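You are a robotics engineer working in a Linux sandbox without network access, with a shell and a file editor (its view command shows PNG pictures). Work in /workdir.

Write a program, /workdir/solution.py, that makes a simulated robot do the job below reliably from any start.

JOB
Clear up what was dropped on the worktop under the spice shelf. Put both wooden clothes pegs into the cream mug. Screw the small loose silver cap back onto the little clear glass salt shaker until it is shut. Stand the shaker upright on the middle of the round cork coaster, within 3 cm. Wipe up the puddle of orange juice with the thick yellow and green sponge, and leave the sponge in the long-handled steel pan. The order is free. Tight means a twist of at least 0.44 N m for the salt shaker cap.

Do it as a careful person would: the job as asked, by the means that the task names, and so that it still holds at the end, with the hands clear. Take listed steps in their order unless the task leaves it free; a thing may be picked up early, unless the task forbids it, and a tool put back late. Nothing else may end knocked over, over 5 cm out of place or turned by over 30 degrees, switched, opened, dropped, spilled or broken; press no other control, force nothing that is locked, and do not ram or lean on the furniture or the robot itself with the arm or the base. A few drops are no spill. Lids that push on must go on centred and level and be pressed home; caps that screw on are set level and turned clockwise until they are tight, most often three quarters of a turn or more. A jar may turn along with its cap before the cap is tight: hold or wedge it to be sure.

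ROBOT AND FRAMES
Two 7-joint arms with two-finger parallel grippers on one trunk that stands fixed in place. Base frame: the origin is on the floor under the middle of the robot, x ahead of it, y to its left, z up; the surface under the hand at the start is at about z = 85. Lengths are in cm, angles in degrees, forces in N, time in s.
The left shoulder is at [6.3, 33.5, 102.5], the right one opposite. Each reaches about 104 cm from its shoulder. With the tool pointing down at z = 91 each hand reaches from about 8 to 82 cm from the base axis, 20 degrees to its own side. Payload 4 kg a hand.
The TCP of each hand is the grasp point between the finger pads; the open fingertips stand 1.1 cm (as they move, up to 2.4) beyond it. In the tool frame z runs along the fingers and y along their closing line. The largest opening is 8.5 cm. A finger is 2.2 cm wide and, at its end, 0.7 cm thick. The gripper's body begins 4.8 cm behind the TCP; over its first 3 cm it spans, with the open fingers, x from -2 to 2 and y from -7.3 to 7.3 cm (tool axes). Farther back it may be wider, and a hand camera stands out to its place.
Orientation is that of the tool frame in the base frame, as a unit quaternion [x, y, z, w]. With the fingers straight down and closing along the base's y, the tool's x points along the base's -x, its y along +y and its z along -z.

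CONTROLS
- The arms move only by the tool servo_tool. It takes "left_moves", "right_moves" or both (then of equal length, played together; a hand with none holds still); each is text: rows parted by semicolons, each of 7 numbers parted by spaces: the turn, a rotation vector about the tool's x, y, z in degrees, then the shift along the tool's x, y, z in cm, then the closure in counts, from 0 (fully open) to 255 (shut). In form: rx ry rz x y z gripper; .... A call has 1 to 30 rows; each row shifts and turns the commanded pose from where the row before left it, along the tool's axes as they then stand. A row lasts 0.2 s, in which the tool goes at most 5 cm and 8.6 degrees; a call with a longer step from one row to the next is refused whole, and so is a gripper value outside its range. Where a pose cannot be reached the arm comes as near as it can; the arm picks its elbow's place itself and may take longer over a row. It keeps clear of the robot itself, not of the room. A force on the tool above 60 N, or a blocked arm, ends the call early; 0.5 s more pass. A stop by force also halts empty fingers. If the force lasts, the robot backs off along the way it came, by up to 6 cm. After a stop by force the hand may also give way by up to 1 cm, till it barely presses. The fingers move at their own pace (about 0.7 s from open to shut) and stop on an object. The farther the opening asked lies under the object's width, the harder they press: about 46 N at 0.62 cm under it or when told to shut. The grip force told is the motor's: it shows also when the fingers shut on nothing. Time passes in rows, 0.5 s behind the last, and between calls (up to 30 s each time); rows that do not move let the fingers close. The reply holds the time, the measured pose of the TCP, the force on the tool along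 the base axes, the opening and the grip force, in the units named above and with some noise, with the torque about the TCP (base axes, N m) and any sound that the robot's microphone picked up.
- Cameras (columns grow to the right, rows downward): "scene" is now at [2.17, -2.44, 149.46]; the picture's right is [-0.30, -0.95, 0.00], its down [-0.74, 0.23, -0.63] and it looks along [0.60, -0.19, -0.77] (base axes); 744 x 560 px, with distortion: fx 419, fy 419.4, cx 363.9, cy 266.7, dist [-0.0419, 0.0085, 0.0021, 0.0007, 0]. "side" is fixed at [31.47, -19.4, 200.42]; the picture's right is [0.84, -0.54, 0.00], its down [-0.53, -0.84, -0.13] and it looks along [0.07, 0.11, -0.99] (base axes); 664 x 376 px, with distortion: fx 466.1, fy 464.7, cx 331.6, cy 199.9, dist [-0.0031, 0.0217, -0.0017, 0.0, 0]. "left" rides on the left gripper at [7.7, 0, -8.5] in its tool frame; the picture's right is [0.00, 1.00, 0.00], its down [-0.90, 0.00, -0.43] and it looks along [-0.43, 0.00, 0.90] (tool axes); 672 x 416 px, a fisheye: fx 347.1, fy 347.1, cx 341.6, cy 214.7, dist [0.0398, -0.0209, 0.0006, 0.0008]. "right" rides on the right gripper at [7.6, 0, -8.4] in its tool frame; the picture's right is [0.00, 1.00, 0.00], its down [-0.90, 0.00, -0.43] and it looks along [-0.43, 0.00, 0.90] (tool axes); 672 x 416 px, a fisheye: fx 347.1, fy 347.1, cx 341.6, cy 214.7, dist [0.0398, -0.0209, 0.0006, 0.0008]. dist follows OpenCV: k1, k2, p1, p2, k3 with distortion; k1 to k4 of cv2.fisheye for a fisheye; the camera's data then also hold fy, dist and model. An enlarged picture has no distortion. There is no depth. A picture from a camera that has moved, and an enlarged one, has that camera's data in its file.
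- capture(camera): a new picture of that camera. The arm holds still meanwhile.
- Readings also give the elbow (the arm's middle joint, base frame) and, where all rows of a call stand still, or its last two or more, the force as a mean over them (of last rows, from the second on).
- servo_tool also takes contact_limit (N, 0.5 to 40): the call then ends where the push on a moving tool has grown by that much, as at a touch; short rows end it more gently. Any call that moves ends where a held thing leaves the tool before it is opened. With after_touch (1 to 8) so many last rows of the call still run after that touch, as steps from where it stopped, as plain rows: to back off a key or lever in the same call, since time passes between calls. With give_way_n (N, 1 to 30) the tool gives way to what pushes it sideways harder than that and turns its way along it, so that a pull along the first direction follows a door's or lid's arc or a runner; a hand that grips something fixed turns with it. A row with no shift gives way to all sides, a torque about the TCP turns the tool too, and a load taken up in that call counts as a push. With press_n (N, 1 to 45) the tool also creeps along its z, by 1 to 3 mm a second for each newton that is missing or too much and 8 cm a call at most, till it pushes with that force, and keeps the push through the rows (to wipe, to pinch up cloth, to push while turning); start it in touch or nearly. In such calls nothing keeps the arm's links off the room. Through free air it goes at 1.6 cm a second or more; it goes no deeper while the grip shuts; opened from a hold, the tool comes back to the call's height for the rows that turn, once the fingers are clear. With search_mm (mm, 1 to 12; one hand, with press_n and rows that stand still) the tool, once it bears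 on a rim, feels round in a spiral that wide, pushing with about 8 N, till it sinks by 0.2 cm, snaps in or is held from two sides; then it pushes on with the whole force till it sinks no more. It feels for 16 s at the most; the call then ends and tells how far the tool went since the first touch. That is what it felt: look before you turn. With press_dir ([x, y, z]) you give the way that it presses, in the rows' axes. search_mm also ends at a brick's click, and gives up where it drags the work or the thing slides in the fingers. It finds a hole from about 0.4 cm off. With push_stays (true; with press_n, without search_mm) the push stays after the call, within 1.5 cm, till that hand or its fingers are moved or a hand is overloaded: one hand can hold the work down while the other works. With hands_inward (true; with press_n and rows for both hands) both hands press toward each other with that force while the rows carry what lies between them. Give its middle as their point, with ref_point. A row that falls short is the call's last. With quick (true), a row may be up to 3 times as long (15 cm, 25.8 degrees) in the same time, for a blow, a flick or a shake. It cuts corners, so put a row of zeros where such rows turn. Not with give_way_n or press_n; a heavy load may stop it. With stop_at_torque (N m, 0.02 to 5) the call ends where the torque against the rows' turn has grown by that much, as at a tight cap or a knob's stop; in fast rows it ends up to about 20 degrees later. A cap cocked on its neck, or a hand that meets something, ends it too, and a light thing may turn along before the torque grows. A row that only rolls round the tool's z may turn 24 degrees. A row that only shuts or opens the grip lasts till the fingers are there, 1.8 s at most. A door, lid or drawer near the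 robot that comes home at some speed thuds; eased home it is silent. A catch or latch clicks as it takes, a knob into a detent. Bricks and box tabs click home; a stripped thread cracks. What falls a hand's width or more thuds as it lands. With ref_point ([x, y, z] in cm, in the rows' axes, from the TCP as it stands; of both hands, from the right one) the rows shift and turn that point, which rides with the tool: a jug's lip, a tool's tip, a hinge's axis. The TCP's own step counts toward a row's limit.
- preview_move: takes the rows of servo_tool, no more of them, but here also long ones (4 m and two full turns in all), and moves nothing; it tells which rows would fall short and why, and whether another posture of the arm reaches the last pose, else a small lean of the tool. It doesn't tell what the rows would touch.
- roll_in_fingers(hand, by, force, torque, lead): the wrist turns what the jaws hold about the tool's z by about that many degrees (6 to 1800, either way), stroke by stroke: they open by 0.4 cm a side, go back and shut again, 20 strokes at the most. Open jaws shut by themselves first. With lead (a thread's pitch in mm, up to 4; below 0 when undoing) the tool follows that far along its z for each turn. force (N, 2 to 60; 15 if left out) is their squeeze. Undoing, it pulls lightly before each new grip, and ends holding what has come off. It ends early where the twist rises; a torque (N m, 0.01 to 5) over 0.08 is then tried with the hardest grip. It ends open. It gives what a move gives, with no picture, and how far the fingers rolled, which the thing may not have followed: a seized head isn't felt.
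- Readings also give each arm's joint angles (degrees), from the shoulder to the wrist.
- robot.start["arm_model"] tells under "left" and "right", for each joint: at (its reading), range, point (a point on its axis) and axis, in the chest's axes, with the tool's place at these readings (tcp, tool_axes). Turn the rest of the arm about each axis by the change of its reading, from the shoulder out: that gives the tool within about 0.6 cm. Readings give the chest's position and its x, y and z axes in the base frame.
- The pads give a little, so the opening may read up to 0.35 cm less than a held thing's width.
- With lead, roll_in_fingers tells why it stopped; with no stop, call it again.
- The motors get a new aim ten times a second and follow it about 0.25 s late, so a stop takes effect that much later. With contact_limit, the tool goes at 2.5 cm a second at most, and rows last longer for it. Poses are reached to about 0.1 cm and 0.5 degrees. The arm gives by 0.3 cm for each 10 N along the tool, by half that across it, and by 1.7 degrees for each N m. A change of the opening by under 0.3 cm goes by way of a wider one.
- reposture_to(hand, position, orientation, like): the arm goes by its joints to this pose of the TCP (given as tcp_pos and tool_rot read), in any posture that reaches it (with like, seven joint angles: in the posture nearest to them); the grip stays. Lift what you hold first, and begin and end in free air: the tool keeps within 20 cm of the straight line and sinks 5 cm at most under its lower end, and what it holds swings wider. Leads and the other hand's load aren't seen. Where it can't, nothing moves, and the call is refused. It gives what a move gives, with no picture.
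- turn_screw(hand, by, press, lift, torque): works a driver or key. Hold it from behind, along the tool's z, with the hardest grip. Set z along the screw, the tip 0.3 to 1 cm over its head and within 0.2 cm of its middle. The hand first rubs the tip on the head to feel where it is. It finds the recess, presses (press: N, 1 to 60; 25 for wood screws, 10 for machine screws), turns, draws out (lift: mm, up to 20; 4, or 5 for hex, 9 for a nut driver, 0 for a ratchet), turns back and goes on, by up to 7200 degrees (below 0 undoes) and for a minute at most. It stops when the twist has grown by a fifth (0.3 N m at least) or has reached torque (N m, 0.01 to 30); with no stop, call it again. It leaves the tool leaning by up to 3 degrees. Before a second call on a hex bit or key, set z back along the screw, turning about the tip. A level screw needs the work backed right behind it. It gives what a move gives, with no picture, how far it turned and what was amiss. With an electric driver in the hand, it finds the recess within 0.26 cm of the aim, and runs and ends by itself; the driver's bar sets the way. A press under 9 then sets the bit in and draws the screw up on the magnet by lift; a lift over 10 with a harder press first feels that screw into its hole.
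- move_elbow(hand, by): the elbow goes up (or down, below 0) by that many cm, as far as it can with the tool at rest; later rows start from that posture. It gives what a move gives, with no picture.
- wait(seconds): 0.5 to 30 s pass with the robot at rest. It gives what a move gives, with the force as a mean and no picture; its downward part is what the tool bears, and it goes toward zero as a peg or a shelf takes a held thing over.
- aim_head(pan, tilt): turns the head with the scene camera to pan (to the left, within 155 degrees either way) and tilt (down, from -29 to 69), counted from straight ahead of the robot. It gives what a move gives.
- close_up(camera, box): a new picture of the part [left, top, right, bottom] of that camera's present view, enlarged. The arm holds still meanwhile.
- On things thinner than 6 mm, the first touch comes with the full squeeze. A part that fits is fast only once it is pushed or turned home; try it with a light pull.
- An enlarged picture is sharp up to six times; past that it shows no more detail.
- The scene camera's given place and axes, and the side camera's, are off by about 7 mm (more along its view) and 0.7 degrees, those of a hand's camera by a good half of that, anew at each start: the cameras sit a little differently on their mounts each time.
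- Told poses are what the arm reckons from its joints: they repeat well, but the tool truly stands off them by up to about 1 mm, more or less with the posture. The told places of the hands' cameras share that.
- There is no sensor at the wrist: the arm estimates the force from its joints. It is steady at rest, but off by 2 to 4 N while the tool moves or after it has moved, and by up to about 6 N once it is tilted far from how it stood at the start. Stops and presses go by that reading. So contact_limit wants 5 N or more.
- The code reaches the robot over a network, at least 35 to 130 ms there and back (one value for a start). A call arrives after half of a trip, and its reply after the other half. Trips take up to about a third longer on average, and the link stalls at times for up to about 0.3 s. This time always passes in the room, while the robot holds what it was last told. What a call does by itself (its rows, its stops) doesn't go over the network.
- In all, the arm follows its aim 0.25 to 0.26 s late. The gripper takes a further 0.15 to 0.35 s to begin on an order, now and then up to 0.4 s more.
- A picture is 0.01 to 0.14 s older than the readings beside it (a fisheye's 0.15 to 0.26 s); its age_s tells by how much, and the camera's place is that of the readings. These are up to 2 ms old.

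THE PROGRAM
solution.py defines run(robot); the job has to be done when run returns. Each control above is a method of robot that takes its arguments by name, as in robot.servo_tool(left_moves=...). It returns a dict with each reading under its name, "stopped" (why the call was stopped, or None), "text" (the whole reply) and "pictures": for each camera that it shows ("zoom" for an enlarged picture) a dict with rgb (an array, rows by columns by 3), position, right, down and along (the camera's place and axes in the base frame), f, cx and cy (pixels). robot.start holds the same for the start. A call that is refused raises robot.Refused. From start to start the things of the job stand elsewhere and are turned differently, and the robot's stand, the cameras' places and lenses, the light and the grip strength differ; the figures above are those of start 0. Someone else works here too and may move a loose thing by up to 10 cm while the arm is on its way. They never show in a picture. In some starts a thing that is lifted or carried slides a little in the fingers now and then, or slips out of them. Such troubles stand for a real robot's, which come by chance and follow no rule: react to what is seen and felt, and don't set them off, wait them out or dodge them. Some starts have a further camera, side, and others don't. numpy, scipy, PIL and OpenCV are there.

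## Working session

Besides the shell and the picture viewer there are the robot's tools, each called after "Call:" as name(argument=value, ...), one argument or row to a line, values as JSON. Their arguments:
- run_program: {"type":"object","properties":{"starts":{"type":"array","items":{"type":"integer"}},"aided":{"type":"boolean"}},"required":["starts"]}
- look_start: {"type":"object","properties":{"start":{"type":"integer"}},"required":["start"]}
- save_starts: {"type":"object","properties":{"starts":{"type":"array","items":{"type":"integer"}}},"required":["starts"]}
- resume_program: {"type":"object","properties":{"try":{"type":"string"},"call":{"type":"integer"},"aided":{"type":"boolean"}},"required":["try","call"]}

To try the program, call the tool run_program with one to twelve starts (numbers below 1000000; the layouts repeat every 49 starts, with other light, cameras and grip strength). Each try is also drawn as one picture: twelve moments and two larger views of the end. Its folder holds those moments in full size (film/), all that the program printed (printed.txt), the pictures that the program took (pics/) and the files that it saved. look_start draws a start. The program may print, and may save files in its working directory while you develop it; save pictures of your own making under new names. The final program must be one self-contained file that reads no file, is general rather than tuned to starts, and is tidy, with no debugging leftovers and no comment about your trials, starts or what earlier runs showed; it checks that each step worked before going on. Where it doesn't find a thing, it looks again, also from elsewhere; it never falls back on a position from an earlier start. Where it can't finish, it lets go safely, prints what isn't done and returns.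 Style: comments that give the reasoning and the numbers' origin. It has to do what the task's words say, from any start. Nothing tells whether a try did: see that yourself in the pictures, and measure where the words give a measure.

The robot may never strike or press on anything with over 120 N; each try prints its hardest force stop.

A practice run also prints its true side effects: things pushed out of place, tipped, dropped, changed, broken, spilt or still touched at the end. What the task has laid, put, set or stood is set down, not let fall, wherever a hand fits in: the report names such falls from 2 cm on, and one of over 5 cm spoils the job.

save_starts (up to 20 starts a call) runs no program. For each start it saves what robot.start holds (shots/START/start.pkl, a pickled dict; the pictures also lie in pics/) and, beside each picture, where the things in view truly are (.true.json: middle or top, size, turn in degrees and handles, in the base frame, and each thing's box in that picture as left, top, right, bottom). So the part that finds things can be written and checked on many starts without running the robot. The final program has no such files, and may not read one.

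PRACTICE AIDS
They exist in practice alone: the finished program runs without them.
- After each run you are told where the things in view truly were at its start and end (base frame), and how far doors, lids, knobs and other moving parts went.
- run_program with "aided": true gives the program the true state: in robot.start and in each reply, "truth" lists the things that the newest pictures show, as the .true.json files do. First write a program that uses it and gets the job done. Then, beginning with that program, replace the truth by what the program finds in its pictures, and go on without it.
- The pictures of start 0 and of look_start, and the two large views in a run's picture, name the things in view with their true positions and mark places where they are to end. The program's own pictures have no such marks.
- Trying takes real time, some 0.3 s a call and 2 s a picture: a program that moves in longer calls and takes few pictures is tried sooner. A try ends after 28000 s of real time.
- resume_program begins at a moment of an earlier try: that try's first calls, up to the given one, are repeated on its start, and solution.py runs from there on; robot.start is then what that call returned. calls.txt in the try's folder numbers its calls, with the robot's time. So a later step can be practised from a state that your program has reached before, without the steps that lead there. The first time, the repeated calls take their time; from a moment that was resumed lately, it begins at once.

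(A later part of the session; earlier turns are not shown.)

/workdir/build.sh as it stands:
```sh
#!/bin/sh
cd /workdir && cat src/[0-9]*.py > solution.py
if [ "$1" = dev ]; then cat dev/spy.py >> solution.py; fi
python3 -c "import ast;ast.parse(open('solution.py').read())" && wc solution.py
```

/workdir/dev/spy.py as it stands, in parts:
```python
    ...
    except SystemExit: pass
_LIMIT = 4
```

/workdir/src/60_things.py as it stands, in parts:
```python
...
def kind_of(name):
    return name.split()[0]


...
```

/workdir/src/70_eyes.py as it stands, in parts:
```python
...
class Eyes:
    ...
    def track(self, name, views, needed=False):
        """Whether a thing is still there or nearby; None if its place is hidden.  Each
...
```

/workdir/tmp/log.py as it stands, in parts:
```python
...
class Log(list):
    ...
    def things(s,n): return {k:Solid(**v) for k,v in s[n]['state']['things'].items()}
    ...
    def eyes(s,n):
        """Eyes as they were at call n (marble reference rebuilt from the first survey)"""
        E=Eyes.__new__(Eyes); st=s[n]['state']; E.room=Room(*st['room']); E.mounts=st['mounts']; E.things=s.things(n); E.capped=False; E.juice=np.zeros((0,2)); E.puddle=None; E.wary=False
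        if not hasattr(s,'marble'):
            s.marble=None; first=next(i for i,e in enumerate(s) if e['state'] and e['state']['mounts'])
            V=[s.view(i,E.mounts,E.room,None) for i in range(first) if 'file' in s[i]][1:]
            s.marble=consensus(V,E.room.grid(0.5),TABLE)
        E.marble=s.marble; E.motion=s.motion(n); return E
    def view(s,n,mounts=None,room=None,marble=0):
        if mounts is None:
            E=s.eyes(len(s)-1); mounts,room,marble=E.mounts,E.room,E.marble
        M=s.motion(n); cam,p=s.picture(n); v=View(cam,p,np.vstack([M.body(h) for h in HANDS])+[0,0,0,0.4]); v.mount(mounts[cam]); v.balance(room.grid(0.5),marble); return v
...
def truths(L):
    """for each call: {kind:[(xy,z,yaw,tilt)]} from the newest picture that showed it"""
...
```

```bash
cd /workdir; cat tmp/log.py tmp/t1.py tmp/lib.py; ls runs runs/029 runs/028 | head -80; cat src/30_view.py
```

```text
from lib import *
class Log(list):
    def __init__(s,run):
        s.dir=glob.glob(f'/workdir/runs/{run}*')[0] if not os.path.isdir(f'/workdir/runs/{run}') else f'/workdir/runs/{run}'
        f=open(s.dir+'/log.pkl','rb')
        while True:
            try: s.append(pickle.load(f))
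            except EOFError: break
        pics=sorted(p for p in glob.glob(s.dir+'/pics/*.png') if not os.path.basename(p).startswith('000'))
        want=[e for e in s if e['name'] in('capture','close_up') and 'refused' not in e['reply']]
        for e,p in zip(want,pics[-len(want):] if want else []): e['file']=p
        st=s[0]['reply']; s.arms={h:Arm(st['arm_model'][h],st['chest position'],st['chest axes']) for h in HANDS}
        R={}
        for e in s: R={**R,**e['reply']}; e['R']=R
    def motion(s,n):
        class Rb: start=s[0]['reply']
        M=Motion(Rb); M.reading=dict(s[n]['R']); st=s[n]['state']
        if st:
            M.load=st['load']; room=Room(*st['room']); M.solids=lambda:room.solids()+[p for t in s.things(n).values() for p in with_handle(t)]
        return M
    def things(s,n): return {k:Solid(**v) for k,v in s[n]['state']['things'].items()}
    def picture(s,n):
        e=s[n]; (k,p),=e['reply']['pictures'].items(); return e['args']['camera'],{**p,'rgb':cv2.imread(e['file'])[...,::-1]}
    def eyes(s,n):
        """Eyes as they were at call n (marble reference rebuilt from the first survey)"""
        E=Eyes.__new__(Eyes); st=s[n]['state']; E.room=Room(*st['room']); E.mounts=st['mounts']; E.things=s.things(n); E.capped=False; E.juice=np.zeros((0,2)); E.puddle=None; E.wary=False
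        if not hasattr(s,'marble'):
            s.marble=None; first=next(i for i,e in enumerate(s) if e['state'] and e['state']['mounts'])
            V=[s.view(i,E.mounts,E.room,None) for i in range(first) if 'file' in s[i]][1:]
            s.marble=consensus(V,E.room.grid(0.5),TABLE)
        E.marble=s.marble; E.motion=s.motion(n); return E
    def view(s,n,mounts=None,room=None,marble=0):
        if mounts is None:
            E=s.eyes(len(s)-1); mounts,room,marble=E.mounts,E.room,E.marble
        M=s.motion(n); cam,p=s.picture(n); v=View(cam,p,np.vstack([M.body(h) for h in HANDS])+[0,0,0,0.4]); v.mount(mounts[cam]); v.balance(room.grid(0.5),marble); return v
    def line(s,n):
        e=s[n]; R=e['R']; a=e['args']; h=a.get('hand') or ('left' if 'left_moves' in a else 'right' if 'right_moves' in a else None)
        st=[x for x in e['stack'] if x not in('f','call','servo','follow','run','<module>','_put','go','<listcomp>','<genexpr>','main','view_of','look')][:3]
        o='%d %.0fs %s %s'%(n,R['t'],e['name'].replace('servo_tool','sv'),'<'.join(st))
        if h:
            M=s.motion(n); o+=' %s %s o%.2f F%s'%(h[0],M.pose(h).round(1),R[h+'_opening'],np.round(R[h+'_contact_force']))
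        if 'file' in e: o+=' '+os.path.basename(e['file'])
        if e['reply'].get('stopped'): o+=' STOP '+e['reply']['stopped'][:90]
        if 'refused' in e['reply']: o+=' REFUSED '+e['reply']['refused']
        for l in e['reply'].get('text','').split('\n'):
            if 'sound' in l.lower() or 'heard' in l.lower(): o+=' ['+l[:60]+']'
        return o
    def gaps(s,n,hand):
        M=s.motion(n); B=M.body(hand); out=[]
        for so in M.solids():
            d=so.distance(B[:,:3])-B[:,3]; out.append((round(d.min(),1),so.name,int(d.argmin())-len(B)))
        return sorted(out)[:3]
if __name__=='__main__':
    L=Log(sys.argv[1])
    for n in range(int(sys.argv[2]),min(int(sys.argv[3]),len(L))): print(L.line(n))
def rows_of(e):
    a=e['args']; h='left' if 'left_moves' in a else 'right'
    return h,np.array([r.split() for r in a[h+'_moves'].split(';')],float)
def replay(L,n,show=True):
    h,rows=rows_of(L[n]); M=L.motion(n-1); A=M.arms[h]; q=M.joints(h); p,R=M.tool(h); sp=np.vstack([hand_spheres(M.opening(h)),M.load[h]])
    for k,r in enumerate(rows):
        p=p+R@r[3:6]; R=R@rotation(r[:3]); q=A.follow(q[None],R[None],p[None],3)[0]; c,rad=A.spheres(q[None],sp)
        g=sorted((round(float((s.distance(c[0])-rad).min()),1),s.name,int((s.distance(c[0])-rad).argmin())) for s in M.solids())[:2]
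        if show: print(k,pose_of(p,R).round(1),q.round(),g)
    if show: print('real',L[n]['R'][h+'_joint angles'])
    return q-L[n]['R'][h+'_joint angles']
NAMES={'salt shaker cap':'cap','coaster':'coaster','mug':'mug','milk pan':'pan','salt shaker':'shaker','sponge':'sponge','scouring pad':'pad','clothes peg':'peg'}
def truths(L):
    """for each call: {kind:[(xy,z,yaw,tilt)]} from the newest picture that showed it"""
    out,T=[],{}
    for e in L:
        new={}
        for t in e['reply'].get('truth',[]) if 'file' in e or e['n']==0 else []:
            if t['name'] in NAMES and 'centre' in t:
                n=NAMES[t['name']]; c=np.array(t['centre'][:2]); yaw=t.get('yaw',0)
                if n=='mug': c=c-1.9*heading(yaw)
                if n=='pan': c=c-7.3*heading(yaw)
                new.setdefault(n,[]).append((c,t['centre'][2],yaw,t.get('tilt',0)))
        if len(new.get('peg',[]))==1 and len(T.get('peg',[]))==2:
            new['peg']+=[max(T['peg'],key=lambda p:np.linalg.norm(p[0]-new['peg'][0][0]))]
        T={**T,**new}; out.append(T)
    return out
from log import *
for run in sys.argv[1:]:
  L=Log(run); TT=truths(L); print(run)
  for n,e in enumerate(L):
    if e['name']=='capture' and ('check' in e['stack'] or 'has_left' in e['stack']):
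        v=L.view(n); E=L.eyes(n); o=''
        for name,s in E.things.items():
            if name in('shaker','carton','bottle','pad'): continue
            others=[x for x in E.things.values() if x is not s]; sight=in_sight(v,s,others)
            if sight<=0.3: continue
            t=min(TT[n][kind_of(name)],key=lambda t:np.linalg.norm(t[0]-s.xy))
            m,f=E.seek(replace(s,xy=t[0],yaw=t[2] if 'peg' in name else s.yaw),[v],1.2); err=np.linalg.norm(f.xy-t[0]) if f else -1
            d=v.position-np.r_[s.xy,s.top]; el=np.degrees(np.arcsin(d[2]/np.linalg.norm(d)))
            if m<1.1 or err>0.5: o+=' | %s sight %.2f el %.0f px %.0f m %.2f err %.1f (had %.1f)'%(name,sight,el,v.sharpness(np.r_[s.xy,s.top]),m,err,np.linalg.norm(t[0]-s.xy))
        if o: print(n,v.camera,o)
import pickle,time,glob,json,sys,os
sys.path.insert(0,'/workdir/tmp')
for f in sorted(glob.glob('/workdir/src/[0-9]*.py')): exec(compile(open(f).read(),f,'exec'))
def start_views(i):
    s=pickle.load(open(f'/workdir/shots/{i}/start.pkl','rb'))
    sp=[]
    for h in HANDS:
        A=Arm(s['arm_model'][h],s['chest position'],s['chest axes'])
        c,r=A.spheres(np.array([s[h+'_joint angles']]),hand_spheres(8.53)); sp.append(np.c_[c[0],r])
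    sp=np.vstack(sp)
    return s,{k:View(k,p,sp) for k,p in s['pictures'].items()}
def show(img,gain=1.5): return np.clip(img*gain,0,255).astype(np.uint8)[::-1,::-1]
def save(f,img): cv2.imwrite(f,np.ascontiguousarray(img[...,::-1]) if img.ndim==3 else img)
def tile(ims,cols):
    ims=[np.dstack([i]*3) if i.ndim==2 else i for i in ims]
    h=max(i.shape[0] for i in ims); w=max(i.shape[1] for i in ims)
    ims=[np.pad(i,((0,h-i.shape[0]+2),(0,w-i.shape[1]+2),(0,0))) for i in ims]
    while len(ims)%cols: ims.append(np.zeros_like(ims[0]))
    return np.vstack([np.hstack(ims[k:k+cols]) for k in range(0,len(ims),cols)])
def load(run):
    D=pickle.load(open(f'/workdir/runs/{run}/data.pkl','rb'))
    for d in D: d['view']=View(d['cam'],d['pic'],d['spheres']+[0,0,0,0.4])
    return D
def true_things(D):
    T={}
    for d in D:
        for t in d['truth']:
            if 'centre' in t:
                L=T.setdefault(t['name'],[])
                if not any(np.linalg.norm(np.array(o['centre'])-t['centre'])<0.3 for o in L): L.append(t)
    return T
def crop(v,P,half,size=200,gain=None):
    u=v.project(np.array(P,float)); w=half*v.sharpness(P); s=size/(2*w)
    M=np.array([[s,0,size/2-s*u[0]],[0,s,size/2-s*u[1]]])
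    im=cv2.warpAffine(v.rgb,M,(size,size),flags=cv2.INTER_CUBIC)
    g=gain or 110/max(im.mean(),10)
    return np.clip(im*min(g,4),0,255).astype(np.uint8)
def visible(v,P):
    return v.sample(np.array(P,float)[None,None])[1][0,0]
def prepared(run):
    D=load(run); room=Room.measure([d['view'] for d in D[:3]])
    S=[d['view'] for d in D if d['tag'] in('survey','scenezoom','park') or (d['tag']=='start' and d['cam']!='scene')]
    m=calibrate(S,room)
    for d in D:
        if not any(d['view'] is v for v in S): d['view'].mount(m[d['cam']])
    return D,S,Room.measure(S),m
RUNS=sorted(os.path.basename(os.path.dirname(f)) for f in glob.glob('/workdir/runs/01[12]*/data.pkl'))
def cached(run):
    D=load(run); f=f'/workdir/runs/{run}/cal.pkl'
    if not os.path.exists(f):
        D,S,room,m=prepared(run); pickle.dump(([(d['view'].position,d['view'].axes) for d in D],room.back,room.side),open(f,'wb'))
    P,b,s=pickle.load(open(f,'rb'))
    for d,(p,a) in zip(D,P): d['view'].position,d['view'].axes=p,a
    return D,Room(b,s)
def centres(T):
    o={}
    for n,k in(('cap','salt shaker cap'),('coaster','coaster'),('mug','mug'),('pan','milk pan'),('shaker','salt shaker'),('sponge','sponge')):
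        t=T[k][0]; c=np.array(t['centre'][:2])
        if n=='mug': c=c-1.9*heading(t['yaw'])
        if n=='pan': c=c-7.3*heading(t['yaw'])
        o[n]=(c,t.get('yaw',0) if n!='sponge' else bearing(np.array(t['corners'][1])-t['corners'][0]))
    return o
np.set_printoptions(precision=2,suppress=True,linewidth=170)
def balanced(run):
    D,room=cached(run); S=[d['view'] for d in D if d['tag'] in('survey','scenezoom')]
    g=room.grid(0.5)
    for v in S: v.balance(g)
    ref=consensus(S,g,TABLE)
    for d in D: d['view'].balance(g,ref)
    return D,S,room
def opaque(S,room,pegs=True):
    g=room.grid(0.2); found=[]
    for n in('carton','bottle','pad','coaster','sponge','mug','pan','cap')+(('peg','peg') if pegs else ()):
        kn=[replace(f,half=(f.half[0]+10,f.half[1]+1),xy=f.xy+[10,0],wall=0) if f.name in('carton','bottle') else replace(f,wall=0) for f in found]
        if n=='peg': kn.append(Solid('j',np.array([room.back-22.3,room.side+54]),86,radius=4))
        sc,s=search(n,S,g,known=kn); sc2,s=refine(s,S,known=kn); found.append(s)
    return found
def opaque_cached(run,S,room):
    f=f'/workdir/runs/{run}/opq.pkl'
    if not os.path.exists(f): pickle.dump([vars(s) for s in opaque(S,room)],open(f,'wb'))
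    return [Solid(**d) for d in pickle.load(open(f,'rb'))]
def opaque(S,room,pegs=True):
    g=room.grid(0.2); found=[]
    for n in('carton','bottle','pad','coaster','sponge','mug','pan','cap')+(('peg 1','peg 2') if pegs else ()):
        kn=[replace(f,half=(f.half[0]+10,f.half[1]+1),xy=f.xy+[10,0],wall=0) if f.name in('carton','bottle') else replace(f,wall=0) for f in found]
        if 'peg' in n: kn.append(Solid('j',np.array([room.back-22.3,room.side+54]),86,radius=4))
        sc,s=search(n,S,g,kn); sc2,s=search_near(s,S,0.8,kn)
        if n in HANDLES: s.yaw=handle_bearing(s,S)[1]
        found.append(s)
    return found
runs:
003_start0
004_start0
005_start0
006_start0
007_start0
008_start0
009_start0
010_start0
011_start0
011_start20
011_start9
012_start10
012_start12
012_start16
012_start22
012_start25
012_start26
012_start3
012_start4
013_start0
013_start3
014_start0
014_start3
015_start0
016_start0
017_start0
018_start0
019_start0
020_start0
021_start0
022_start0
023_start0
024_start0
025_start0
026_start0
027_start0
028_start0
029_start0
029_start3


# ---------------------------------------------------------------------------
# Pictures and maps
# ---------------------------------------------------------------------------

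class Grid:
    """A map of a level patch: rows run along x, columns along y."""

    def __init__(self, x, y, step):
        self.step = step
        self.x, self.y = np.arange(x[0], x[1], step), np.arange(y[0], y[1], step)
        self.xy = np.stack(np.meshgrid(self.x, self.y, indexing="ij"), -1)

    @classmethod
    def around(cls, xy, reach, step):
        return cls((xy[0] - reach, xy[0] + reach), (xy[1] - reach, xy[1] + reach), step)

    def at_height(self, z):
        return np.dstack([self.xy, np.full(self.xy.shape[:2], z)]).astype(np.float32)

    def place(self, cell):
        return np.array([self.x[0], self.y[0]]) + self.step * np.asarray(cell)

    def cell(self, xy):
        return (np.asarray(xy) - [self.x[0], self.y[0]]) / self.step


class View:
    """A picture with its camera's place and the part that the robot leaves free."""

    def __init__(self, camera, picture, robot_spheres):
        self.camera = camera
        self.rgb = np.asarray(picture["rgb"], np.float32)
        self.model, self.dist = picture.get("model"), picture.get("dist")
        self.focal = np.array([picture["f"], picture.get("fy", picture["f"])])
        self.centre = np.array([picture["cx"], picture["cy"]])
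        self.told_position = np.array(picture["position"], float)
        axes = np.array([picture["right"], picture["down"], picture["along"]], float).T
        self.told_axes = Rotation.from_matrix(axes).as_matrix()
        self.mount(np.zeros(6))
        self.free = self.clear_of(robot_spheres)
        self.tone = None

    def mount(self, error):
        """Corrects the camera's place by a shift and a turn in its own axes."""
        self.position = self.told_position + self.told_axes @ error[:3]
        self.axes = self.told_axes @ rotation(error[3:])

    def project(self, points):
        local = (np.asarray(points) - self.position) @ self.axes
        flat = local[..., :2] / np.maximum(local[..., 2:], 1e-3)
        square = (flat ** 2).sum(-1, keepdims=True)
        if self.model == "fisheye":
            radius = np.sqrt(square) + 1e-9
            angle = np.arctan(radius)
            flat = flat * angle * np.polyval(np.r_[self.dist[::-1], 1], angle ** 2) / radius
        elif self.model:
            k1, k2, p1, p2, k3 = self.dist
            square = np.minimum(square, 4)  # the polynomial folds back far outside the picture
            flat = (flat * np.polyval([k3, k2, k1, 1], square) + square * [p2, p1]
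                    + 2 * flat * (flat @ [p2, p1])[..., None])
        return flat * self.focal + self.centre

    def rays(self, pixels):
        flat = ((np.asarray(pixels, float) - self.centre) / self.focal).reshape(-1, 1, 2)
        if self.model:
            lens = cv2.fisheye if self.model == "fisheye" else cv2
            flat = lens.undistortPoints(flat, np.eye(3), np.array(self.dist, float))
        rays = np.c_[flat.reshape(-1, 2), np.ones(len(flat))] @ self.axes.T
        return rays / np.linalg.norm(rays, axis=1, keepdims=True)

    def clear_of(self, spheres):
        """Mask of the pixels whose rays miss all the spheres."""
        height, width = self.rgb.shape[:2]
        coarse = np.stack(np.meshgrid(np.arange(2, width, 4), np.arange(2, height, 4)), -1)
        offsets = spheres[:, :3] - self.position
        ranges = np.linalg.norm(offsets, axis=1)
        outside = ranges > spheres[:, 3] + 0.3
        cones = np.sqrt(ranges[outside] ** 2 - spheres[outside, 3] ** 2)
        hidden = (self.rays(coarse) @ offsets[outside].T > cones).any(1).reshape(coarse.shape[:2])
        hidden = cv2.dilate(hidden.astype(np.uint8), np.ones((3, 3), np.uint8))
        free = 1 - cv2.resize(hidden, (width, height), interpolation=cv2.INTER_NEAREST)
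        free[:3], free[-3:], free[:, :3], free[:, -3:] = 0, 0, 0, 0
        return free

    def sample(self, points, image=None):
        """The picture's values at a 2-D array of points, and where they count."""
        pixels = self.project(points).astype(np.float32)
        values = cv2.remap(self.rgb if image is None else image, pixels, None, cv2.INTER_LINEAR,
                           borderMode=cv2.BORDER_REPLICATE)
        return values, cv2.remap(self.free, pixels, None, cv2.INTER_NEAREST) > 0

    def balance(self, grid, reference=None):
        """Takes out exposure and colour cast: the logarithms of the colours are
        counted from those of the marble.  Sets the picture's tone, which is
        (red over green, green over blue, brightness)."""
        logs = np.log(self.rgb + 4)
        tone = np.dstack([logs[..., 0] - logs[..., 1], logs[..., 1] - logs[..., 2], logs.mean(2)])
        values, seen = self.sample(grid.at_height(TABLE), tone)
        if reference is not None:
            values, seen = values - reference, seen & np.isfinite(reference[..., 0])
        self.tone = tone - np.median(values[seen] if seen.any() else tone.reshape(-1, 3), axis=0)

    def sharpness(self, points):
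        """Pixels to a centimetre at these points."""
        return self.focal[0] / np.linalg.norm(np.asarray(points) - self.position, axis=-1)


def blur(image, sigma):
    return cv2.GaussianBlur(np.asarray(image, np.float32), (0, 0), sigma)


def ramp(value, low, high):
    """0 up to low, 1 from high on (or the other way round, if high is the smaller)."""
    return np.clip((value - low) / (high - low), 0, 1)


def consensus(views, grid, z):
    """The median tone that the views show at a height, or NaN where none sees it.
    What truly lies at this height stays sharp, while all else is smeared out."""
    points, tones = grid.at_height(z), []
    for view in views:
        tone, seen = view.sample(points, view.tone)
        tones.append(np.where(seen[..., None], tone, np.nan))
    return middle(tones)


def middle(maps):
    """The median over a list of maps, passing over NaN; faster than numpy's own."""
    ranked = np.sort(np.array(maps, np.float32), axis=0)
    count = np.isfinite(ranked).sum(0)[None]
    return (np.take_along_axis(ranked, np.maximum(count - 1, 0) // 2, 0)[0]
            + np.take_along_axis(ranked, count // 2, 0)[0]) / 2


def edge_field(views, grid, z):
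    """The edges that the views agree on at a height: their strength, up to 1, times
    the cosine and sine of twice their normal's angle, so that the sign of the
    contrast doesn't matter.  NaN where no view sees."""
    points, total, count = grid.at_height(z), 0, 0
    for view in views:
        light, seen = view.sample(points, view.tone[..., 2])
        gx, gy = np.gradient(blur(light, max(0.7, 0.07 / grid.step)), grid.step)
        total += np.dstack([gx * gx - gy * gy, 2 * gx * gy]) * (seen / (gx * gx + gy * gy + 0.25))[..., None]
        count += seen
    return np.where(count[..., None] > 0, total / np.maximum(count, min(len(views), 3))[..., None], np.nan)


def average(field, kernel):
    """A map's mean under a kernel at every place, over the cells that were seen;
    NaN where those are less than 40 % of it."""
    seen = np.isfinite(field)
    kernel = kernel.astype(np.float32)
    total = cv2.filter2D(np.where(seen, field, 0).astype(np.float32), -1, kernel, borderType=cv2.BORDER_CONSTANT)
    cover = cv2.filter2D(seen.astype(np.float32), -1, np.abs(kernel), borderType=cv2.BORDER_CONSTANT)
    return np.where(cover > 0.4 * np.abs(kernel).sum(), total / np.maximum(cover, 1e-6), np.nan)


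def kernel_points(reach, step):
    ticks = step * np.arange(-int(reach / step), int(reach / step) + 1)
    return np.stack(np.meshgrid(ticks, ticks, indexing="ij"), -1)ls: cannot access 'runs/029': No such file or directory
ls: cannot access 'runs/028': No such file or directory
```

```bash
cd /workdir; export OMP_NUM_THREADS=1; sed -i 's/E.wary=False$/E.wary=False; E.trust=Counter(list(E.things))/' tmp/log.py; cat > tmp/t3.py <<'E'
from log import *
for run in sys.argv[1:]:
  L=Log(run); TT=truths(L); print(run)
  for n,e in enumerate(L):
    if e['name']=='capture' and ('check' in e['stack'] or 'has_left' in e['stack']) and e['args']['camera']!='scene':
        E=L.eyes(n); m=n-1 if 'check' in e['stack'] else n+1
        if L[m]['name']!='capture': continue
        V=[L.view(n),L.view(m)]; o=''
        for name,s in list(E.things.items()):
            if name in('shaker',): continue
            t=min(TT[n].get(kind_of(name),[(s.xy,0,0)]),key=lambda t:np.linalg.norm(t[0]-s.xy))
            e0=np.linalg.norm(s.xy-t[0]); r=E.track(name,V,True); e1=np.linalg.norm(E.things[name].xy-t[0])
            if r is False or e1>0.5 or e0>0.5: o+=' | %s %s %.1f->%.1f'%(name,r,e0,e1)
        print(n,e['args']['camera'],o)
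E
cd tmp; time python3 t3.py 029_start0 029_start3; cd ..; sed -i 's/_LIMIT = 4/_LIMIT = 7/' dev/spy.py; ./build.sh dev
```

```text
029_start0
53 left 
57 left 
64 left 
68 left 
118 right 
The peg 1 is 11 cm from where it was.
126 right  | cap True 1.1->0.9 | peg 1 True 10.8->0.4
129 right 
140 right 
148 right 
161 right 
164 right 
175 right 
183 right 
189 left 
249 left 
256 left 
259 left 
264 left  | coaster None 1.6->1.6
267 left  | coaster None 1.6->1.6
277 left 
281 left 
029_start3
67 right 
75 right 
78 right 
89 left 
96 left 
99 left 
110 right 
114 right 
123 right 
136 right 
139 right 
150 left 
158 left 
164 right 
227 right 
234 right 
237 right 
  2144  13034 109189 solution.py
real	0m42.997s
user	0m42.025s
sys	0m0.261s
```

Call:
run_program(
  starts=[0,1,2,4,5,6],
  aided=true,
)

```text
start 0: the program ran to its end; ended at 641 s after 390 calls; force stops 0; side effects: none; picture: runs/030_start0/film.png
truly, at the start (base frame, cm): clothes peg middle [26.7, 8.4, 85.5], turned 103.0 degrees; mug middle [62.2, 18.9, 89.7], turned 23.0 degrees; clothes peg middle [51.1, 7.4, 85.5], turned 57.0 degrees; salt shaker middle [32.4, -10.4, 88.9], turned 42.0 degrees; coaster top [37.1, -45.6, 85.6], turned -62.0 degrees; sponge middle [34.9, -21.1, 86.6]; milk pan middle [60.8, -30.9, 89.9], turned -73.0 degrees; salt shaker cap middle [39.0, 6.3, 85.7], turned -90.0 degrees; scouring pad middle [37.0, 19.3, 85.5], turned -2.0 degrees; clothes peg leg middle [25.9, 9.0, 85.5], turned to -0.0 degrees (shut 0.0, open 11.0); clothes peg leg middle [50.9, 8.3, 85.5], turned to -0.0 degrees (shut 0.0, open 11.0); coaster middle [37.1, -45.6, 85.3], turned -62.0 degrees; spice jar middle [69.7, -25.0, 137.2], turned -50.0 degrees;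 spice jar middle [68.7, -16.0, 137.2], turned -90.0 degrees; tea tin middle [71.7, -39.0, 139.6], turned -82.0 degrees; lid middle [77.5, -17.7, 105.1], turned -90.0 degrees
truly, at the end (base frame, cm): clothes peg middle [60.1, 18.6, 88.9], turned -148.0 degrees; mug middle [62.2, 18.9, 89.7], turned 23.0 degrees; clothes peg middle [61.4, 19.1, 89.0], turned 179.0 degrees; salt shaker middle [37.0, -45.6, 89.5], turned 74.0 degrees; coaster top [37.1, -45.6, 85.6], turned -62.0 degrees; sponge middle [58.7, -23.7, 87.1]; milk pan middle [60.8, -30.9, 89.9], turned -73.0 degrees; salt shaker cap middle [37.0, -45.6, 93.1], turned 39.0 degrees; coaster middle [37.1, -45.6, 85.3], turned -62.0 degrees; tap spout middle [70.0, 61.3, 112.2], turned to 0.0 degrees (shut 0.0, open 60.0); scouring pad middle [37.0, 19.3, 85.5], turned -2.0 degrees; clothes peg leg middle [59.9, 17.8, 88.5], turned to -0.0 degrees (shut 0.0, open 11.0); clothes peg leg middle [61.0, 18.4, 88.3], turned to -0.0 degrees (shut 0.0, open 11.0); spice jar middle [69.7, -25.0, 137.2], turned -50.0 degrees; tea tin middle [71.7, -39.0, 139.6], turned -82.0 degrees; jar lid middle [69.7, -25.0, 141.4], turned -50.0 degrees
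truly, parts that move: clothes peg leg turns from 0 (shut) to 11 (open) degrees: -0 at the start, -0 to 11 on the way, 11 at the end; clothes peg leg turns from 0 (shut) to 11 (open) degrees: -0 at the start, -0 to -0 on the way, -0 at the end; tap spout turns from 0 (shut) to 60 (open) degrees: 0 at the start, 0 to 0 on the way, 0 at the end; tap lever turns from 0 (shut) to 40 (open) degrees: 0 at the start, 0 to 0 on the way, 0 at the end; sink unit cupboard drawer slides from 0 (shut) to 475 (open) mm: 0 at the start, 0 to 0 on the way, 0 at the end; clothes peg leg turns from 0 (shut) to 11 (open) degrees: -0 at the start, -0 to 11 on the way, -0 at the end; clothes peg leg turns from 0 (shut) to 11 (open) degrees: 11 at the start, 11 to 11 on the way, 11 at the end; clothes peg leg turns from 0 (shut) to 11 (open) degrees: 11 at the start, 11 to 11 on the way, 11 at the end
[50] 68 s: put the peg 1 into the mug.
[74] 125 s: put the peg 2 into the mug.
[97] 178 s: wipe up the juice and leave the sponge in the pan.
[115] Trouble: the right hand was stopped: the arm fell short.
[168] 298 s: screw the cap onto the shaker.
[172] The carton is 2 cm from where it was.
[239] 440 s: stand the shaker on the coaster.
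[243] Trouble: the shaker is not where it was.
[278] 488 s: wipe up the juice and leave the sponge in the pan.
[278] Trouble: no hand has a way to take the sponge.
[315] 530 s: stand the shaker on the coaster.
[335] 571 s: wipe up the juice and leave the sponge in the pan.
[391] All done.

start 1: the program ran to its end; ended at 457 s after 247 calls; force stops 0; side effects: none; picture: runs/030_start1/film.png
truly, at the start (base frame, cm): clothes peg middle [55.3, -4.6, 85.5], turned 137.0 degrees; mug middle [68.7, 23.3, 89.7], turned 92.0 degrees; clothes peg middle [29.5, -11.6, 85.5], turned 61.0 degrees; salt shaker middle [43.7, 10.5, 88.9], turned 104.0 degrees; coaster top [44.0, -44.3, 85.6], turned 127.0 degrees; sponge middle [58.2, -23.0, 86.6]; milk pan middle [74.7, -35.1, 89.9], turned -83.0 degrees; salt shaker cap middle [37.3, 10.0, 85.7], turned -90.0 degrees; scouring pad middle [35.3, 23.0, 85.5], turned -2.0 degrees; clothes peg leg middle [29.3, -10.7, 85.5], turned to -0.0 degrees (shut 0.0, open 11.0); coaster middle [44.0, -44.3, 85.3], turned 127.0 degrees; clothes peg leg middle [54.4, -4.5, 85.5], turned to -0.0 degrees (shut 0.0, open 11.0); lid middle [82.5, 15.0, 111.7], turned -90.0 degrees; spice bottle middle [74.7, 18.0, 139.0], turned -92.0 degrees; lid middle [75.8, -14.0, 105.1], turned -90.0 degrees; spice bottle middle [75.9, 10.5, 139.0], turned -83.0 degrees
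truly, at the end (base frame, cm): clothes peg middle [69.0, 20.7, 88.5], turned 7.0 degrees; mug middle [68.7, 23.3, 89.7], turned 92.0 degrees; clothes peg middle [70.2, 22.0, 89.2], turned 35.0 degrees; salt shaker middle [44.0, -44.3, 89.5], turned -27.0 degrees; coaster top [44.0, -44.3, 85.6], turned 127.0 degrees; sponge middle [73.7, -27.4, 87.1]; milk pan middle [74.7, -35.1, 89.9], turned -83.0 degrees; salt shaker cap middle [44.0, -44.3, 93.1], turned -20.0 degrees; coaster middle [44.0, -44.3, 85.3], turned 127.0 degrees; scouring pad middle [35.3, 23.0, 85.5], turned -2.0 degrees; tap spout middle [75.0, 61.3, 112.2], turned to 0.0 degrees (shut 0.0, open 60.0); clothes peg leg middle [70.1, 22.7, 89.8], turned to -0.0 degrees (shut 0.0, open 11.0); clothes peg leg middle [69.2, 20.9, 89.4], turned to -0.0 degrees (shut 0.0, open 11.0); lid middle [75.8, -14.0, 105.1], turned -90.0 degrees; spice bottle middle [74.7, 33.0, 139.0], turned -110.0 degrees; spice jar middle [74.7, -25.0, 137.2], turned -50.0 degrees
truly, parts that move: clothes peg leg turns from 0 (shut) to 11 (open) degrees: -0 at the start, -0 to -0 on the way, -0 at the end; clothes peg leg turns from 0 (shut) to 11 (open) degrees: -0 at the start, -0 to -0 on the way, -0 at the end; tap spout turns from 0 (shut) to 60 (open) degrees: 0 at the start, 0 to 0 on the way, 0 at the end; sink unit cupboard drawer slides from 0 (shut) to 475 (open) mm: 0 at the start, 0 to 0 on the way, 0 at the end; clothes peg leg turns from 0 (shut) to 11 (open) degrees: -0 at the start, -0 to -0 on the way, -0 at the end; clothes peg leg turns from 0 (shut) to 11 (open) degrees: -0 at the start, -0 to -0 on the way, -0 at the end; clothes peg leg turns from 0 (shut) to 11 (open) degrees: -0 at the start,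 -0 to -0 on the way, -0 at the end; clothes peg leg turns from 0 (shut) to 11 (open) degrees: -0 at the start, -0 to -0 on the way, -0 at the end
[45] 67 s: put the peg 1 into the mug.
[67] 118 s: put the peg 2 into the mug.
[89] 170 s: wipe up the juice and leave the sponge in the pan.
[124] 236 s: screw the cap onto the shaker.
[193] 385 s: stand the shaker on the coaster.
[248] All done.

start 2: the program ran to its end; ended at 792 s after 585 calls; force stops 0; side effects: none; picture: runs/030_start2/film.png
truly, at the start (base frame, cm): clothes peg middle [54.5, 17.7, 85.5], turned -35.0 degrees; mug middle [67.7, 29.1, 89.7], turned -126.0 degrees; clothes peg middle [57.5, -9.2, 85.5], turned 166.0 degrees; salt shaker middle [32.2, -3.8, 88.9], turned -6.0 degrees; coaster top [34.7, -44.7, 85.6], turned -19.0 degrees; sponge middle [28.2, -30.2, 86.6]; milk pan middle [61.9, -35.8, 89.9], turned -93.0 degrees; salt shaker cap middle [39.0, 7.0, 85.7], turned -90.0 degrees; scouring pad middle [37.0, 20.0, 85.5], turned -2.0 degrees; spice jar middle [68.7, -16.0, 137.2], turned -90.0 degrees; spice bottle middle [69.7, 18.0, 139.0], turned -92.0 degrees; spice bottle middle [70.9, 10.5, 139.0], turned -83.0 degrees; spice bottle middle [69.7, 3.0, 139.0], turned -74.0 degrees; spice jar middle [69.7, -25.0, 137.2], turned -50.0 degrees; jar lid middle [68.7, -16.0, 141.4], turned -90.0 degrees; clothes peg leg middle [55.4, 17.8, 85.5], turned to -0.0 degrees (shut 0.0, open 11.0)
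truly, at the end (base frame, cm): clothes peg middle [70.1, 30.7, 89.2], turned -161.0 degrees; mug middle [67.7, 29.1, 89.7], turned -126.0 degrees; clothes peg middle [68.8, 31.2, 89.1], turned 32.0 degrees; salt shaker middle [34.5, -44.8, 89.5], turned 26.0 degrees; coaster top [34.7, -44.7, 85.6], turned -19.0 degrees; sponge middle [62.2, -28.1, 87.1]; milk pan middle [61.9, -35.8, 89.9], turned -92.0 degrees; salt shaker cap middle [34.5, -44.8, 93.1], turned 13.0 degrees; coaster middle [34.7, -44.7, 85.3], turned -19.0 degrees; tap spout middle [70.0, 61.3, 112.2], turned to 0.0 degrees (shut 0.0, open 60.0); scouring pad middle [37.0, 20.0, 85.5], turned -2.0 degrees; clothes peg leg middle [69.2, 32.0, 89.4], turned to -0.0 degrees (shut 0.0, open 11.0); clothes peg leg middle [70.0, 30.0, 88.5], turned to -0.0 degrees (shut 0.0, open 11.0); spice bottle middle [69.7, 33.0, 139.0], turned -110.0 degrees; spice jar middle [69.7, -25.0, 137.2], turned -50.0 degrees; tea tin middle [71.7, -39.0, 139.6], turned -82.0 degrees
truly, parts that move: clothes peg leg turns from 0 (shut) to 11 (open) degrees: -0 at the start, -0 to 11 on the way, -0 at the end; tap spout turns from 0 (shut) to 60 (open) degrees: 0 at the start, 0 to 0 on the way, 0 at the end; tap lever turns from 0 (shut) to 40 (open) degrees: 0 at the start, 0 to 0 on the way, 0 at the end; clothes peg leg turns from 0 (shut) to 11 (open) degrees: -0 at the start, -0 to -0 on the way, -0 at the end; clothes peg leg turns from 0 (shut) to 11 (open) degrees: -0 at the start, -0 to -0 on the way, -0 at the end; sink unit cupboard drawer slides from 0 (shut) to 475 (open) mm: 0 at the start, 0 to 0 on the way, 0 at the end; clothes peg leg turns from 0 (shut) to 11 (open) degrees: 11 at the start, 11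 to 11 on the way, 11 at the end; clothes peg leg turns from 0 (shut) to 11 (open) degrees: 11 at the start, 11 to 11 on the way, 11 at the end
[322] 367 s: put the peg 1 into the mug.
[342] 409 s: put the peg 2 into the mug.
[363] 462 s: wipe up the juice and leave the sponge in the pan.
[396] 526 s: screw the cap onto the shaker.
[396] Trouble: the shaker has not been found.
[448] 580 s: screw the cap onto the shaker.
[528] 718 s: stand the shaker on the coaster.
[586] All done.

start 4: the program ran to its end; ended at 465 s after 251 calls; force stops 0; side effects: none; picture: runs/030_start4/film.png
truly, at the start (base frame, cm): clothes peg middle [57.8, 7.6, 85.5], turned -80.0 degrees; mug middle [52.5, 21.6, 89.7], turned 158.0 degrees; clothes peg middle [54.0, 4.2, 85.5], turned -107.0 degrees; salt shaker middle [46.3, 10.2, 88.9], turned -128.0 degrees; coaster top [32.6, -28.7, 85.6], turned 12.0 degrees; sponge middle [52.2, -19.6, 86.6]; milk pan middle [74.8, -42.6, 89.9], turned -11.0 degrees; salt shaker cap middle [37.6, 10.0, 85.7], turned -90.0 degrees; scouring pad middle [35.6, 23.0, 85.5], turned -2.0 degrees; coaster middle [32.6, -28.7, 85.3], turned 12.0 degrees; clothes peg leg middle [54.4, 3.3, 85.5], turned to -0.0 degrees (shut 0.0, open 11.0); clothes peg leg middle [58.5, 7.1, 85.5], turned to -0.0 degrees (shut 0.0, open 11.0); spice jar middle [73.7, -16.0, 137.2], turned -90.0 degrees; jar lid middle [73.7, -16.0, 141.4], turned -90.0 degrees; spice jar middle [74.7, -25.0, 137.2], turned -50.0 degrees
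truly, at the end (base frame, cm): clothes peg middle [55.3, 20.6, 89.3], turned 15.0 degrees; mug middle [52.5, 21.6, 89.7], turned 158.0 degrees; clothes peg middle [56.1, 21.4, 89.3], turned 32.0 degrees; salt shaker middle [32.9, -28.7, 89.5], turned 119.0 degrees; coaster top [32.6, -28.7, 85.6], turned 12.0 degrees; sponge middle [67.2, -40.9, 87.1]; milk pan middle [74.8, -42.6, 89.9], turned -11.0 degrees; salt shaker cap middle [32.9, -28.7, 93.1], turned -49.0 degrees; coaster middle [32.6, -28.7, 85.3], turned 12.0 degrees; clothes peg leg middle [55.9, 22.0, 90.0], turned to -0.0 degrees (shut 0.0, open 11.0); clothes peg leg middle [55.2, 21.2, 90.1], turned to -0.0 degrees (shut 0.0, open 11.0); scouring pad middle [35.6, 23.0, 85.5], turned -2.0 degrees; tap spout middle [75.0, 61.3, 112.2], turned to 0.0 degrees (shut 0.0, open 60.0); lid middle [76.1, -14.0, 105.1], turned -90.0 degrees; spice bottle middle [74.7, 33.0, 139.0], turned -110.0 degrees; spice jar middle [74.7, -25.0, 137.2], turned -50.0 degrees
truly, parts that move: clothes peg leg turns from 0 (shut) to 11 (open) degrees: -0 at the start, -0 to -0 on the way, -0 at the end; clothes peg leg turns from 0 (shut) to 11 (open) degrees: -0 at the start, -0 to -0 on the way, -0 at the end; tap spout turns from 0 (shut) to 60 (open) degrees: 0 at the start, 0 to 0 on the way, 0 at the end; sink unit cupboard drawer slides from 0 (shut) to 475 (open) mm: 0 at the start, 0 to 0 on the way, 0 at the end; clothes peg leg turns from 0 (shut) to 11 (open) degrees: -0 at the start, -0 to -0 on the way, -0 at the end; clothes peg leg turns from 0 (shut) to 11 (open) degrees: -0 at the start, -0 to -0 on the way, -0 at the end; clothes peg leg turns from 0 (shut) to 11 (open) degrees: -0 at the start,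 -0 to -0 on the way, -0 at the end; clothes peg leg turns from 0 (shut) to 11 (open) degrees: -0 at the start, -0 to -0 on the way, -0 at the end
[44] 60 s: put the peg 1 into the mug.
[68] 112 s: put the peg 2 into the mug.
[92] 163 s: wipe up the juice and leave the sponge in the pan.
[127] 233 s: screw the cap onto the shaker.
[196] 393 s: stand the shaker on the coaster.
[252] All done.

start 5: the program ran to its end; ended at 484 s after 269 calls; force stops 0; side effects: none; picture: runs/030_start5/film.png
truly, at the start (base frame, cm): clothes peg middle [53.5, -5.4, 85.5], turned -10.0 degrees; mug middle [61.8, 13.9, 89.7], turned 23.0 degrees; clothes peg middle [55.5, -16.4, 85.5], turned -4.0 degrees; salt shaker middle [25.9, 1.0, 88.9], turned 30.0 degrees; coaster top [39.4, -22.7, 85.6], turned -91.0 degrees; sponge middle [31.8, -9.9, 86.6]; milk pan middle [64.8, -37.8, 89.9], turned 43.0 degrees; salt shaker cap middle [35.2, 10.0, 85.7], turned -90.0 degrees; scouring pad middle [33.2, 23.0, 85.5], turned -2.0 degrees; clothes peg leg middle [54.3, -4.9, 85.5], turned to -0.0 degrees (shut 0.0, open 11.0); spice bottle middle [69.7, 3.0, 139.0], turned -74.0 degrees; coaster middle [39.4, -22.7, 85.3], turned -91.0 degrees; spice bottle middle [70.9, 10.5, 139.0], turned -83.0 degrees; spice bottle middle [69.7, 18.0, 139.0], turned -92.0 degrees; spice bottle middle [70.9, -4.5, 139.0], turned -65.0 degrees; lid middle [77.5, 15.0, 111.7], turned -90.0 degrees
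truly, at the end (base frame, cm): clothes peg middle [61.0, 14.1, 89.1], turned -142.0 degrees; mug middle [61.8, 13.9, 89.7], turned 23.0 degrees; clothes peg middle [60.0, 13.6, 89.1], turned 180.0 degrees; salt shaker middle [39.5, -22.7, 89.5], turned 44.0 degrees; coaster top [39.4, -22.7, 85.6], turned -91.0 degrees; sponge middle [59.0, -42.6, 87.1]; milk pan middle [64.8, -37.8, 89.9], turned 43.0 degrees; salt shaker cap middle [39.5, -22.7, 93.1], turned -128.0 degrees; coaster middle [39.4, -22.7, 85.3], turned -91.0 degrees; tap spout middle [70.0, 61.3, 112.2], turned to 0.0 degrees (shut 0.0, open 60.0); scouring pad middle [33.2, 23.0, 85.5], turned -2.0 degrees; spice bottle middle [69.7, 33.0, 139.0], turned -110.0 degrees; spice jar middle [69.7, -25.0, 137.2], turned -50.0 degrees; lid middle [73.7, -14.0, 105.1], turned -90.0 degrees; jar lid middle [69.7, -25.0, 141.4], turned -50.0 degrees; spice jar middle [68.7, -16.0, 137.2], turned -90.0 degrees
truly, parts that move: clothes peg leg turns from 0 (shut) to 11 (open) degrees: -0 at the start, -0 to -0 on the way, -0 at the end; tap spout turns from 0 (shut) to 60 (open) degrees: 0 at the start, 0 to 0 on the way, 0 at the end; tap lever turns from 0 (shut) to 40 (open) degrees: 0 at the start, 0 to 0 on the way, 0 at the end; clothes peg leg turns from 0 (shut) to 11 (open) degrees: -0 at the start, -0 to -0 on the way, -0 at the end; sink unit cupboard drawer slides from 0 (shut) to 475 (open) mm: 0 at the start, 0 to 0 on the way, 0 at the end; clothes peg leg turns from 0 (shut) to 11 (open) degrees: -0 at the start, -0 to 11 on the way, 11 at the end; clothes peg leg turns from 0 (shut) to 11 (open) degrees: 11 at the start, 11 to 11 on the way, 11 at the end; clothes peg leg turns from 0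 (shut) to 11 (open) degrees: 11 at the start, 11 to 11 on the way, 11 at the end
[48] 72 s: put the peg 1 into the mug.
[75] 129 s: put the peg 2 into the mug.
[99] 190 s: wipe up the juice and leave the sponge in the pan.
[134] 260 s: screw the cap onto the shaker.
[214] 419 s: stand the shaker on the coaster.
[270] All done.

start 6: the program ran to its end; ended at 435 s after 253 calls; force stops 0; side effects: none; picture: runs/030_start6/film.png
truly, at the start (base frame, cm): clothes peg middle [52.5, 12.6, 85.5], turned -176.0 degrees; mug middle [66.9, 16.7, 89.7], turned 162.0 degrees; clothes peg middle [44.8, -21.9, 85.5], turned -3.0 degrees; salt shaker middle [34.8, -5.1, 88.9], turned -132.0 degrees; coaster top [38.6, -43.0, 85.6], turned -17.0 degrees; sponge middle [47.8, -16.2, 86.6]; milk pan middle [65.1, -28.0, 89.9], turned -98.0 degrees; salt shaker cap middle [41.1, 10.0, 85.7], turned -90.0 degrees; clothes peg leg middle [51.8, 11.9, 85.5], turned to -0.0 degrees (shut 0.0, open 11.0); scouring pad middle [39.1, 23.0, 85.5], turned -2.0 degrees; clothes peg leg middle [45.5, -21.3, 85.5], turned to -0.0 degrees (shut 0.0, open 11.0); coaster middle [38.6, -43.0, 85.3], turned -17.0 degrees; lid middle [82.5, 15.0, 111.7], turned -90.0 degrees; spice bottle middle [74.7, 18.0, 139.0], turned -92.0 degrees; spice bottle middle [75.9, 10.5, 139.0], turned -83.0 degrees; spice bottle middle [74.7, 3.0, 139.0], turned -74.0 degrees
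truly, at the end (base frame, cm): clothes peg middle [70.2, 15.3, 89.3], turned -10.0 degrees; mug middle [67.0, 16.8, 89.7], turned 161.0 degrees; clothes peg middle [69.2, 16.0, 89.3], turned 170.0 degrees; salt shaker middle [38.7, -42.8, 89.5], turned -134.0 degrees; coaster top [38.6, -43.0, 85.6], turned -17.0 degrees; sponge middle [66.5, -20.6, 87.1]; milk pan middle [65.1, -28.0, 89.9], turned -98.0 degrees; salt shaker cap middle [38.7, -42.8, 93.1], turned -55.0 degrees; coaster middle [38.6, -43.0, 85.3], turned -17.0 degrees; scouring pad middle [39.1, 23.0, 85.5], turned -2.0 degrees; tap spout middle [75.0, 61.3, 112.2], turned to 0.0 degrees (shut 0.0, open 60.0); spice jar middle [74.7, -25.0, 137.2], turned -50.0 degrees; spice bottle middle [74.7, 33.0, 139.0], turned -110.0 degrees; tea tin middle [76.7, -39.0, 139.6], turned -82.0 degrees; clothes peg leg middle [68.9, 15.5, 88.6], turned to -0.0 degrees (shut 0.0, open 11.0); clothes peg leg middle [70.6, 15.9, 89.9], turned to -0.0 degrees (shut 0.0, open 11.0)
truly, parts that move: clothes peg leg turns from 0 (shut) to 11 (open) degrees: -0 at the start, -0 to -0 on the way, -0 at the end; clothes peg leg turns from 0 (shut) to 11 (open) degrees: -0 at the start, -0 to -0 on the way, -0 at the end; tap spout turns from 0 (shut) to 60 (open) degrees: 0 at the start, 0 to 0 on the way, 0 at the end; sink unit cupboard drawer slides from 0 (shut) to 475 (open) mm: 0 at the start, 0 to 0 on the way, 0 at the end; clothes peg leg turns from 0 (shut) to 11 (open) degrees: -0 at the start, -0 to 11 on the way, 11 at the end; clothes peg leg turns from 0 (shut) to 11 (open) degrees: -0 at the start, -0 to -0 on the way, -0 at the end; clothes peg leg turns from 0 (shut) to 11 (open) degrees: -0 at the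 start, -0 to -0 on the way, -0 at the end; clothes peg leg turns from 0 (shut) to 11 (open) degrees: -0 at the start, -0 to -0 on the way, -0 at the end
[47] 63 s: put the peg 1 into the mug.
[70] 113 s: put the peg 2 into the mug.
[94] 163 s: wipe up the juice and leave the sponge in the pan.
[129] 228 s: screw the cap onto the shaker.
[199] 374 s: stand the shaker on the coaster.
[254] All done.
```

```bash
cd /workdir/tmp; export OMP_NUM_THREADS=1; ls ../runs | tail -7; python3 log.py 030_start0 97 120; python3 log.py 030_start0 236 246
```

```text
029_start3
030_start0
030_start1
030_start2
030_start4
030_start5
030_start6
97 190s sv set_fingers<pick<wipe_up r [ 41.2 -36.  112.9  -0.2   0.1  -4.4] o8.20 F[-0. -1. -0.]
98 196s sv trace<carry<approach r [ 36.2 -21.5  95.5 -14.2   4.2 164.1] o8.20 F[-1. -3.  0.]
99 196s capture check<approach<pick 118_scene.png
100 196s capture check<approach<pick 119_right.png
101 196s close_up zoom<seek<track 120_zoom.png
102 198s sv trace<carry<approach r [ 36.2 -21.5  95.6 -14.6   4.1 164. ] o8.20 F[-1. -4.  0.]
103 201s sv trace<feel_to<pick r [ 35.2 -21.3  88.7 -14.7   4.3 164. ] o8.20 F[ 1. -4.  0.]
104 203s sv set_fingers<pick<wipe_up r [ 35.3 -21.2  89.  -14.5   4.2 164. ] o3.84 F[ 2. -3.  5.]
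105 204s sv trace<carry<pick r [ 35.1 -21.3  89.9 -14.6   4.3 164. ] o3.79 F[ 2. -2.  1.]
106 210s sv trace<carry<approach r [61.5 -5.1 93.  15.3 -0.8 -0.8] o3.79 F[-0. -1. -0.]
107 210s capture check<approach<wipe 127_scene.png
108 210s capture check<approach<wipe 128_right.png
109 211s sv trace<carry<approach r [61.5 -5.1 93.  15.1 -0.4 -1.3] o3.79 F[-2. -1.  1.]
110 214s sv trace<wipe<wipe_up r [61.5 -4.9 89.1 15.6 -0.  -0.9] o3.84 F[-3. -2.  4.] STOP stopped in row 11 (right hand): the force on the tool changed by as much as was asked; the
111 219s sv trace<carry<wipe r [61.8 -4.7 88.6 15.6  0.4 -1. ] o3.84 F[3. 0. 5.]
112 224s sv trace<carry<wipe r [61.4 -5.1 88.5 15.3 -0.5 -0.8] o3.84 F[2. 1. 8.]
113 228s sv trace<carry<wipe r [61.6 -5.  88.5 14.9 -0.4 -1.2] o3.84 F[3. 1. 7.]
114 229s sv trace<carry<wipe r [61.2 -5.4 92.2 14.2 -0.7 -1. ] o3.79 F[-0. -2.  1.]
115 230s sv trace<travel<park l [ 43.   43.  112.    0.   -0.1   9.9] o2.52 F[ 1. -0.  1.]
116 237s sv trace<carry<approach r [ 34.9 -20.8  90.6  -0.5 -15.3 -91. ] o3.79 F[-1. -2.  1.]
117 237s capture check<approach<drop 139_scene.png
118 237s capture check<approach<drop 140_right.png
119 237s close_up zoom<seek<track 141_zoom.png
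236 436s sv trace<travel<park l [ 43.   43.  112.   -0.1  -0.   10.1] o6.96 F[-0. -0. -0.]
237 440s sv trace<travel<park r [ 41.1 -36.  113.   -0.1  -0.1   0.1] o6.01 F[-2. -2.  2.]
238 440s capture check<_run_code<_run_module_as_main 269_scene.png
239 452s sv set_fingers<pick<stand_shaker r [ 41.1 -36.  113.   -0.1  -0.2   0.2] o6.59 F[-1. -2.  1.]
240 456s sv trace<carry<approach r [ 30.2  -8.7  99.   14.2 -14.  -45.3] o6.59 F[-2. -2.  2.]
241 456s capture check<approach<pick 272_scene.png
242 456s capture check<approach<pick 273_right.png
243 458s sv trace<travel<park l [ 43.   43.  112.   -0.1  -0.    9.6] o6.96 F[1. 0. 0.]
244 461s sv trace<travel<park r [ 41.1 -36.  113.1   0.1   0.1   0.1] o6.59 F[ 0. -1.  0.]
245 461s capture survey<_run_code<_run_module_as_main 276_scene.png
```

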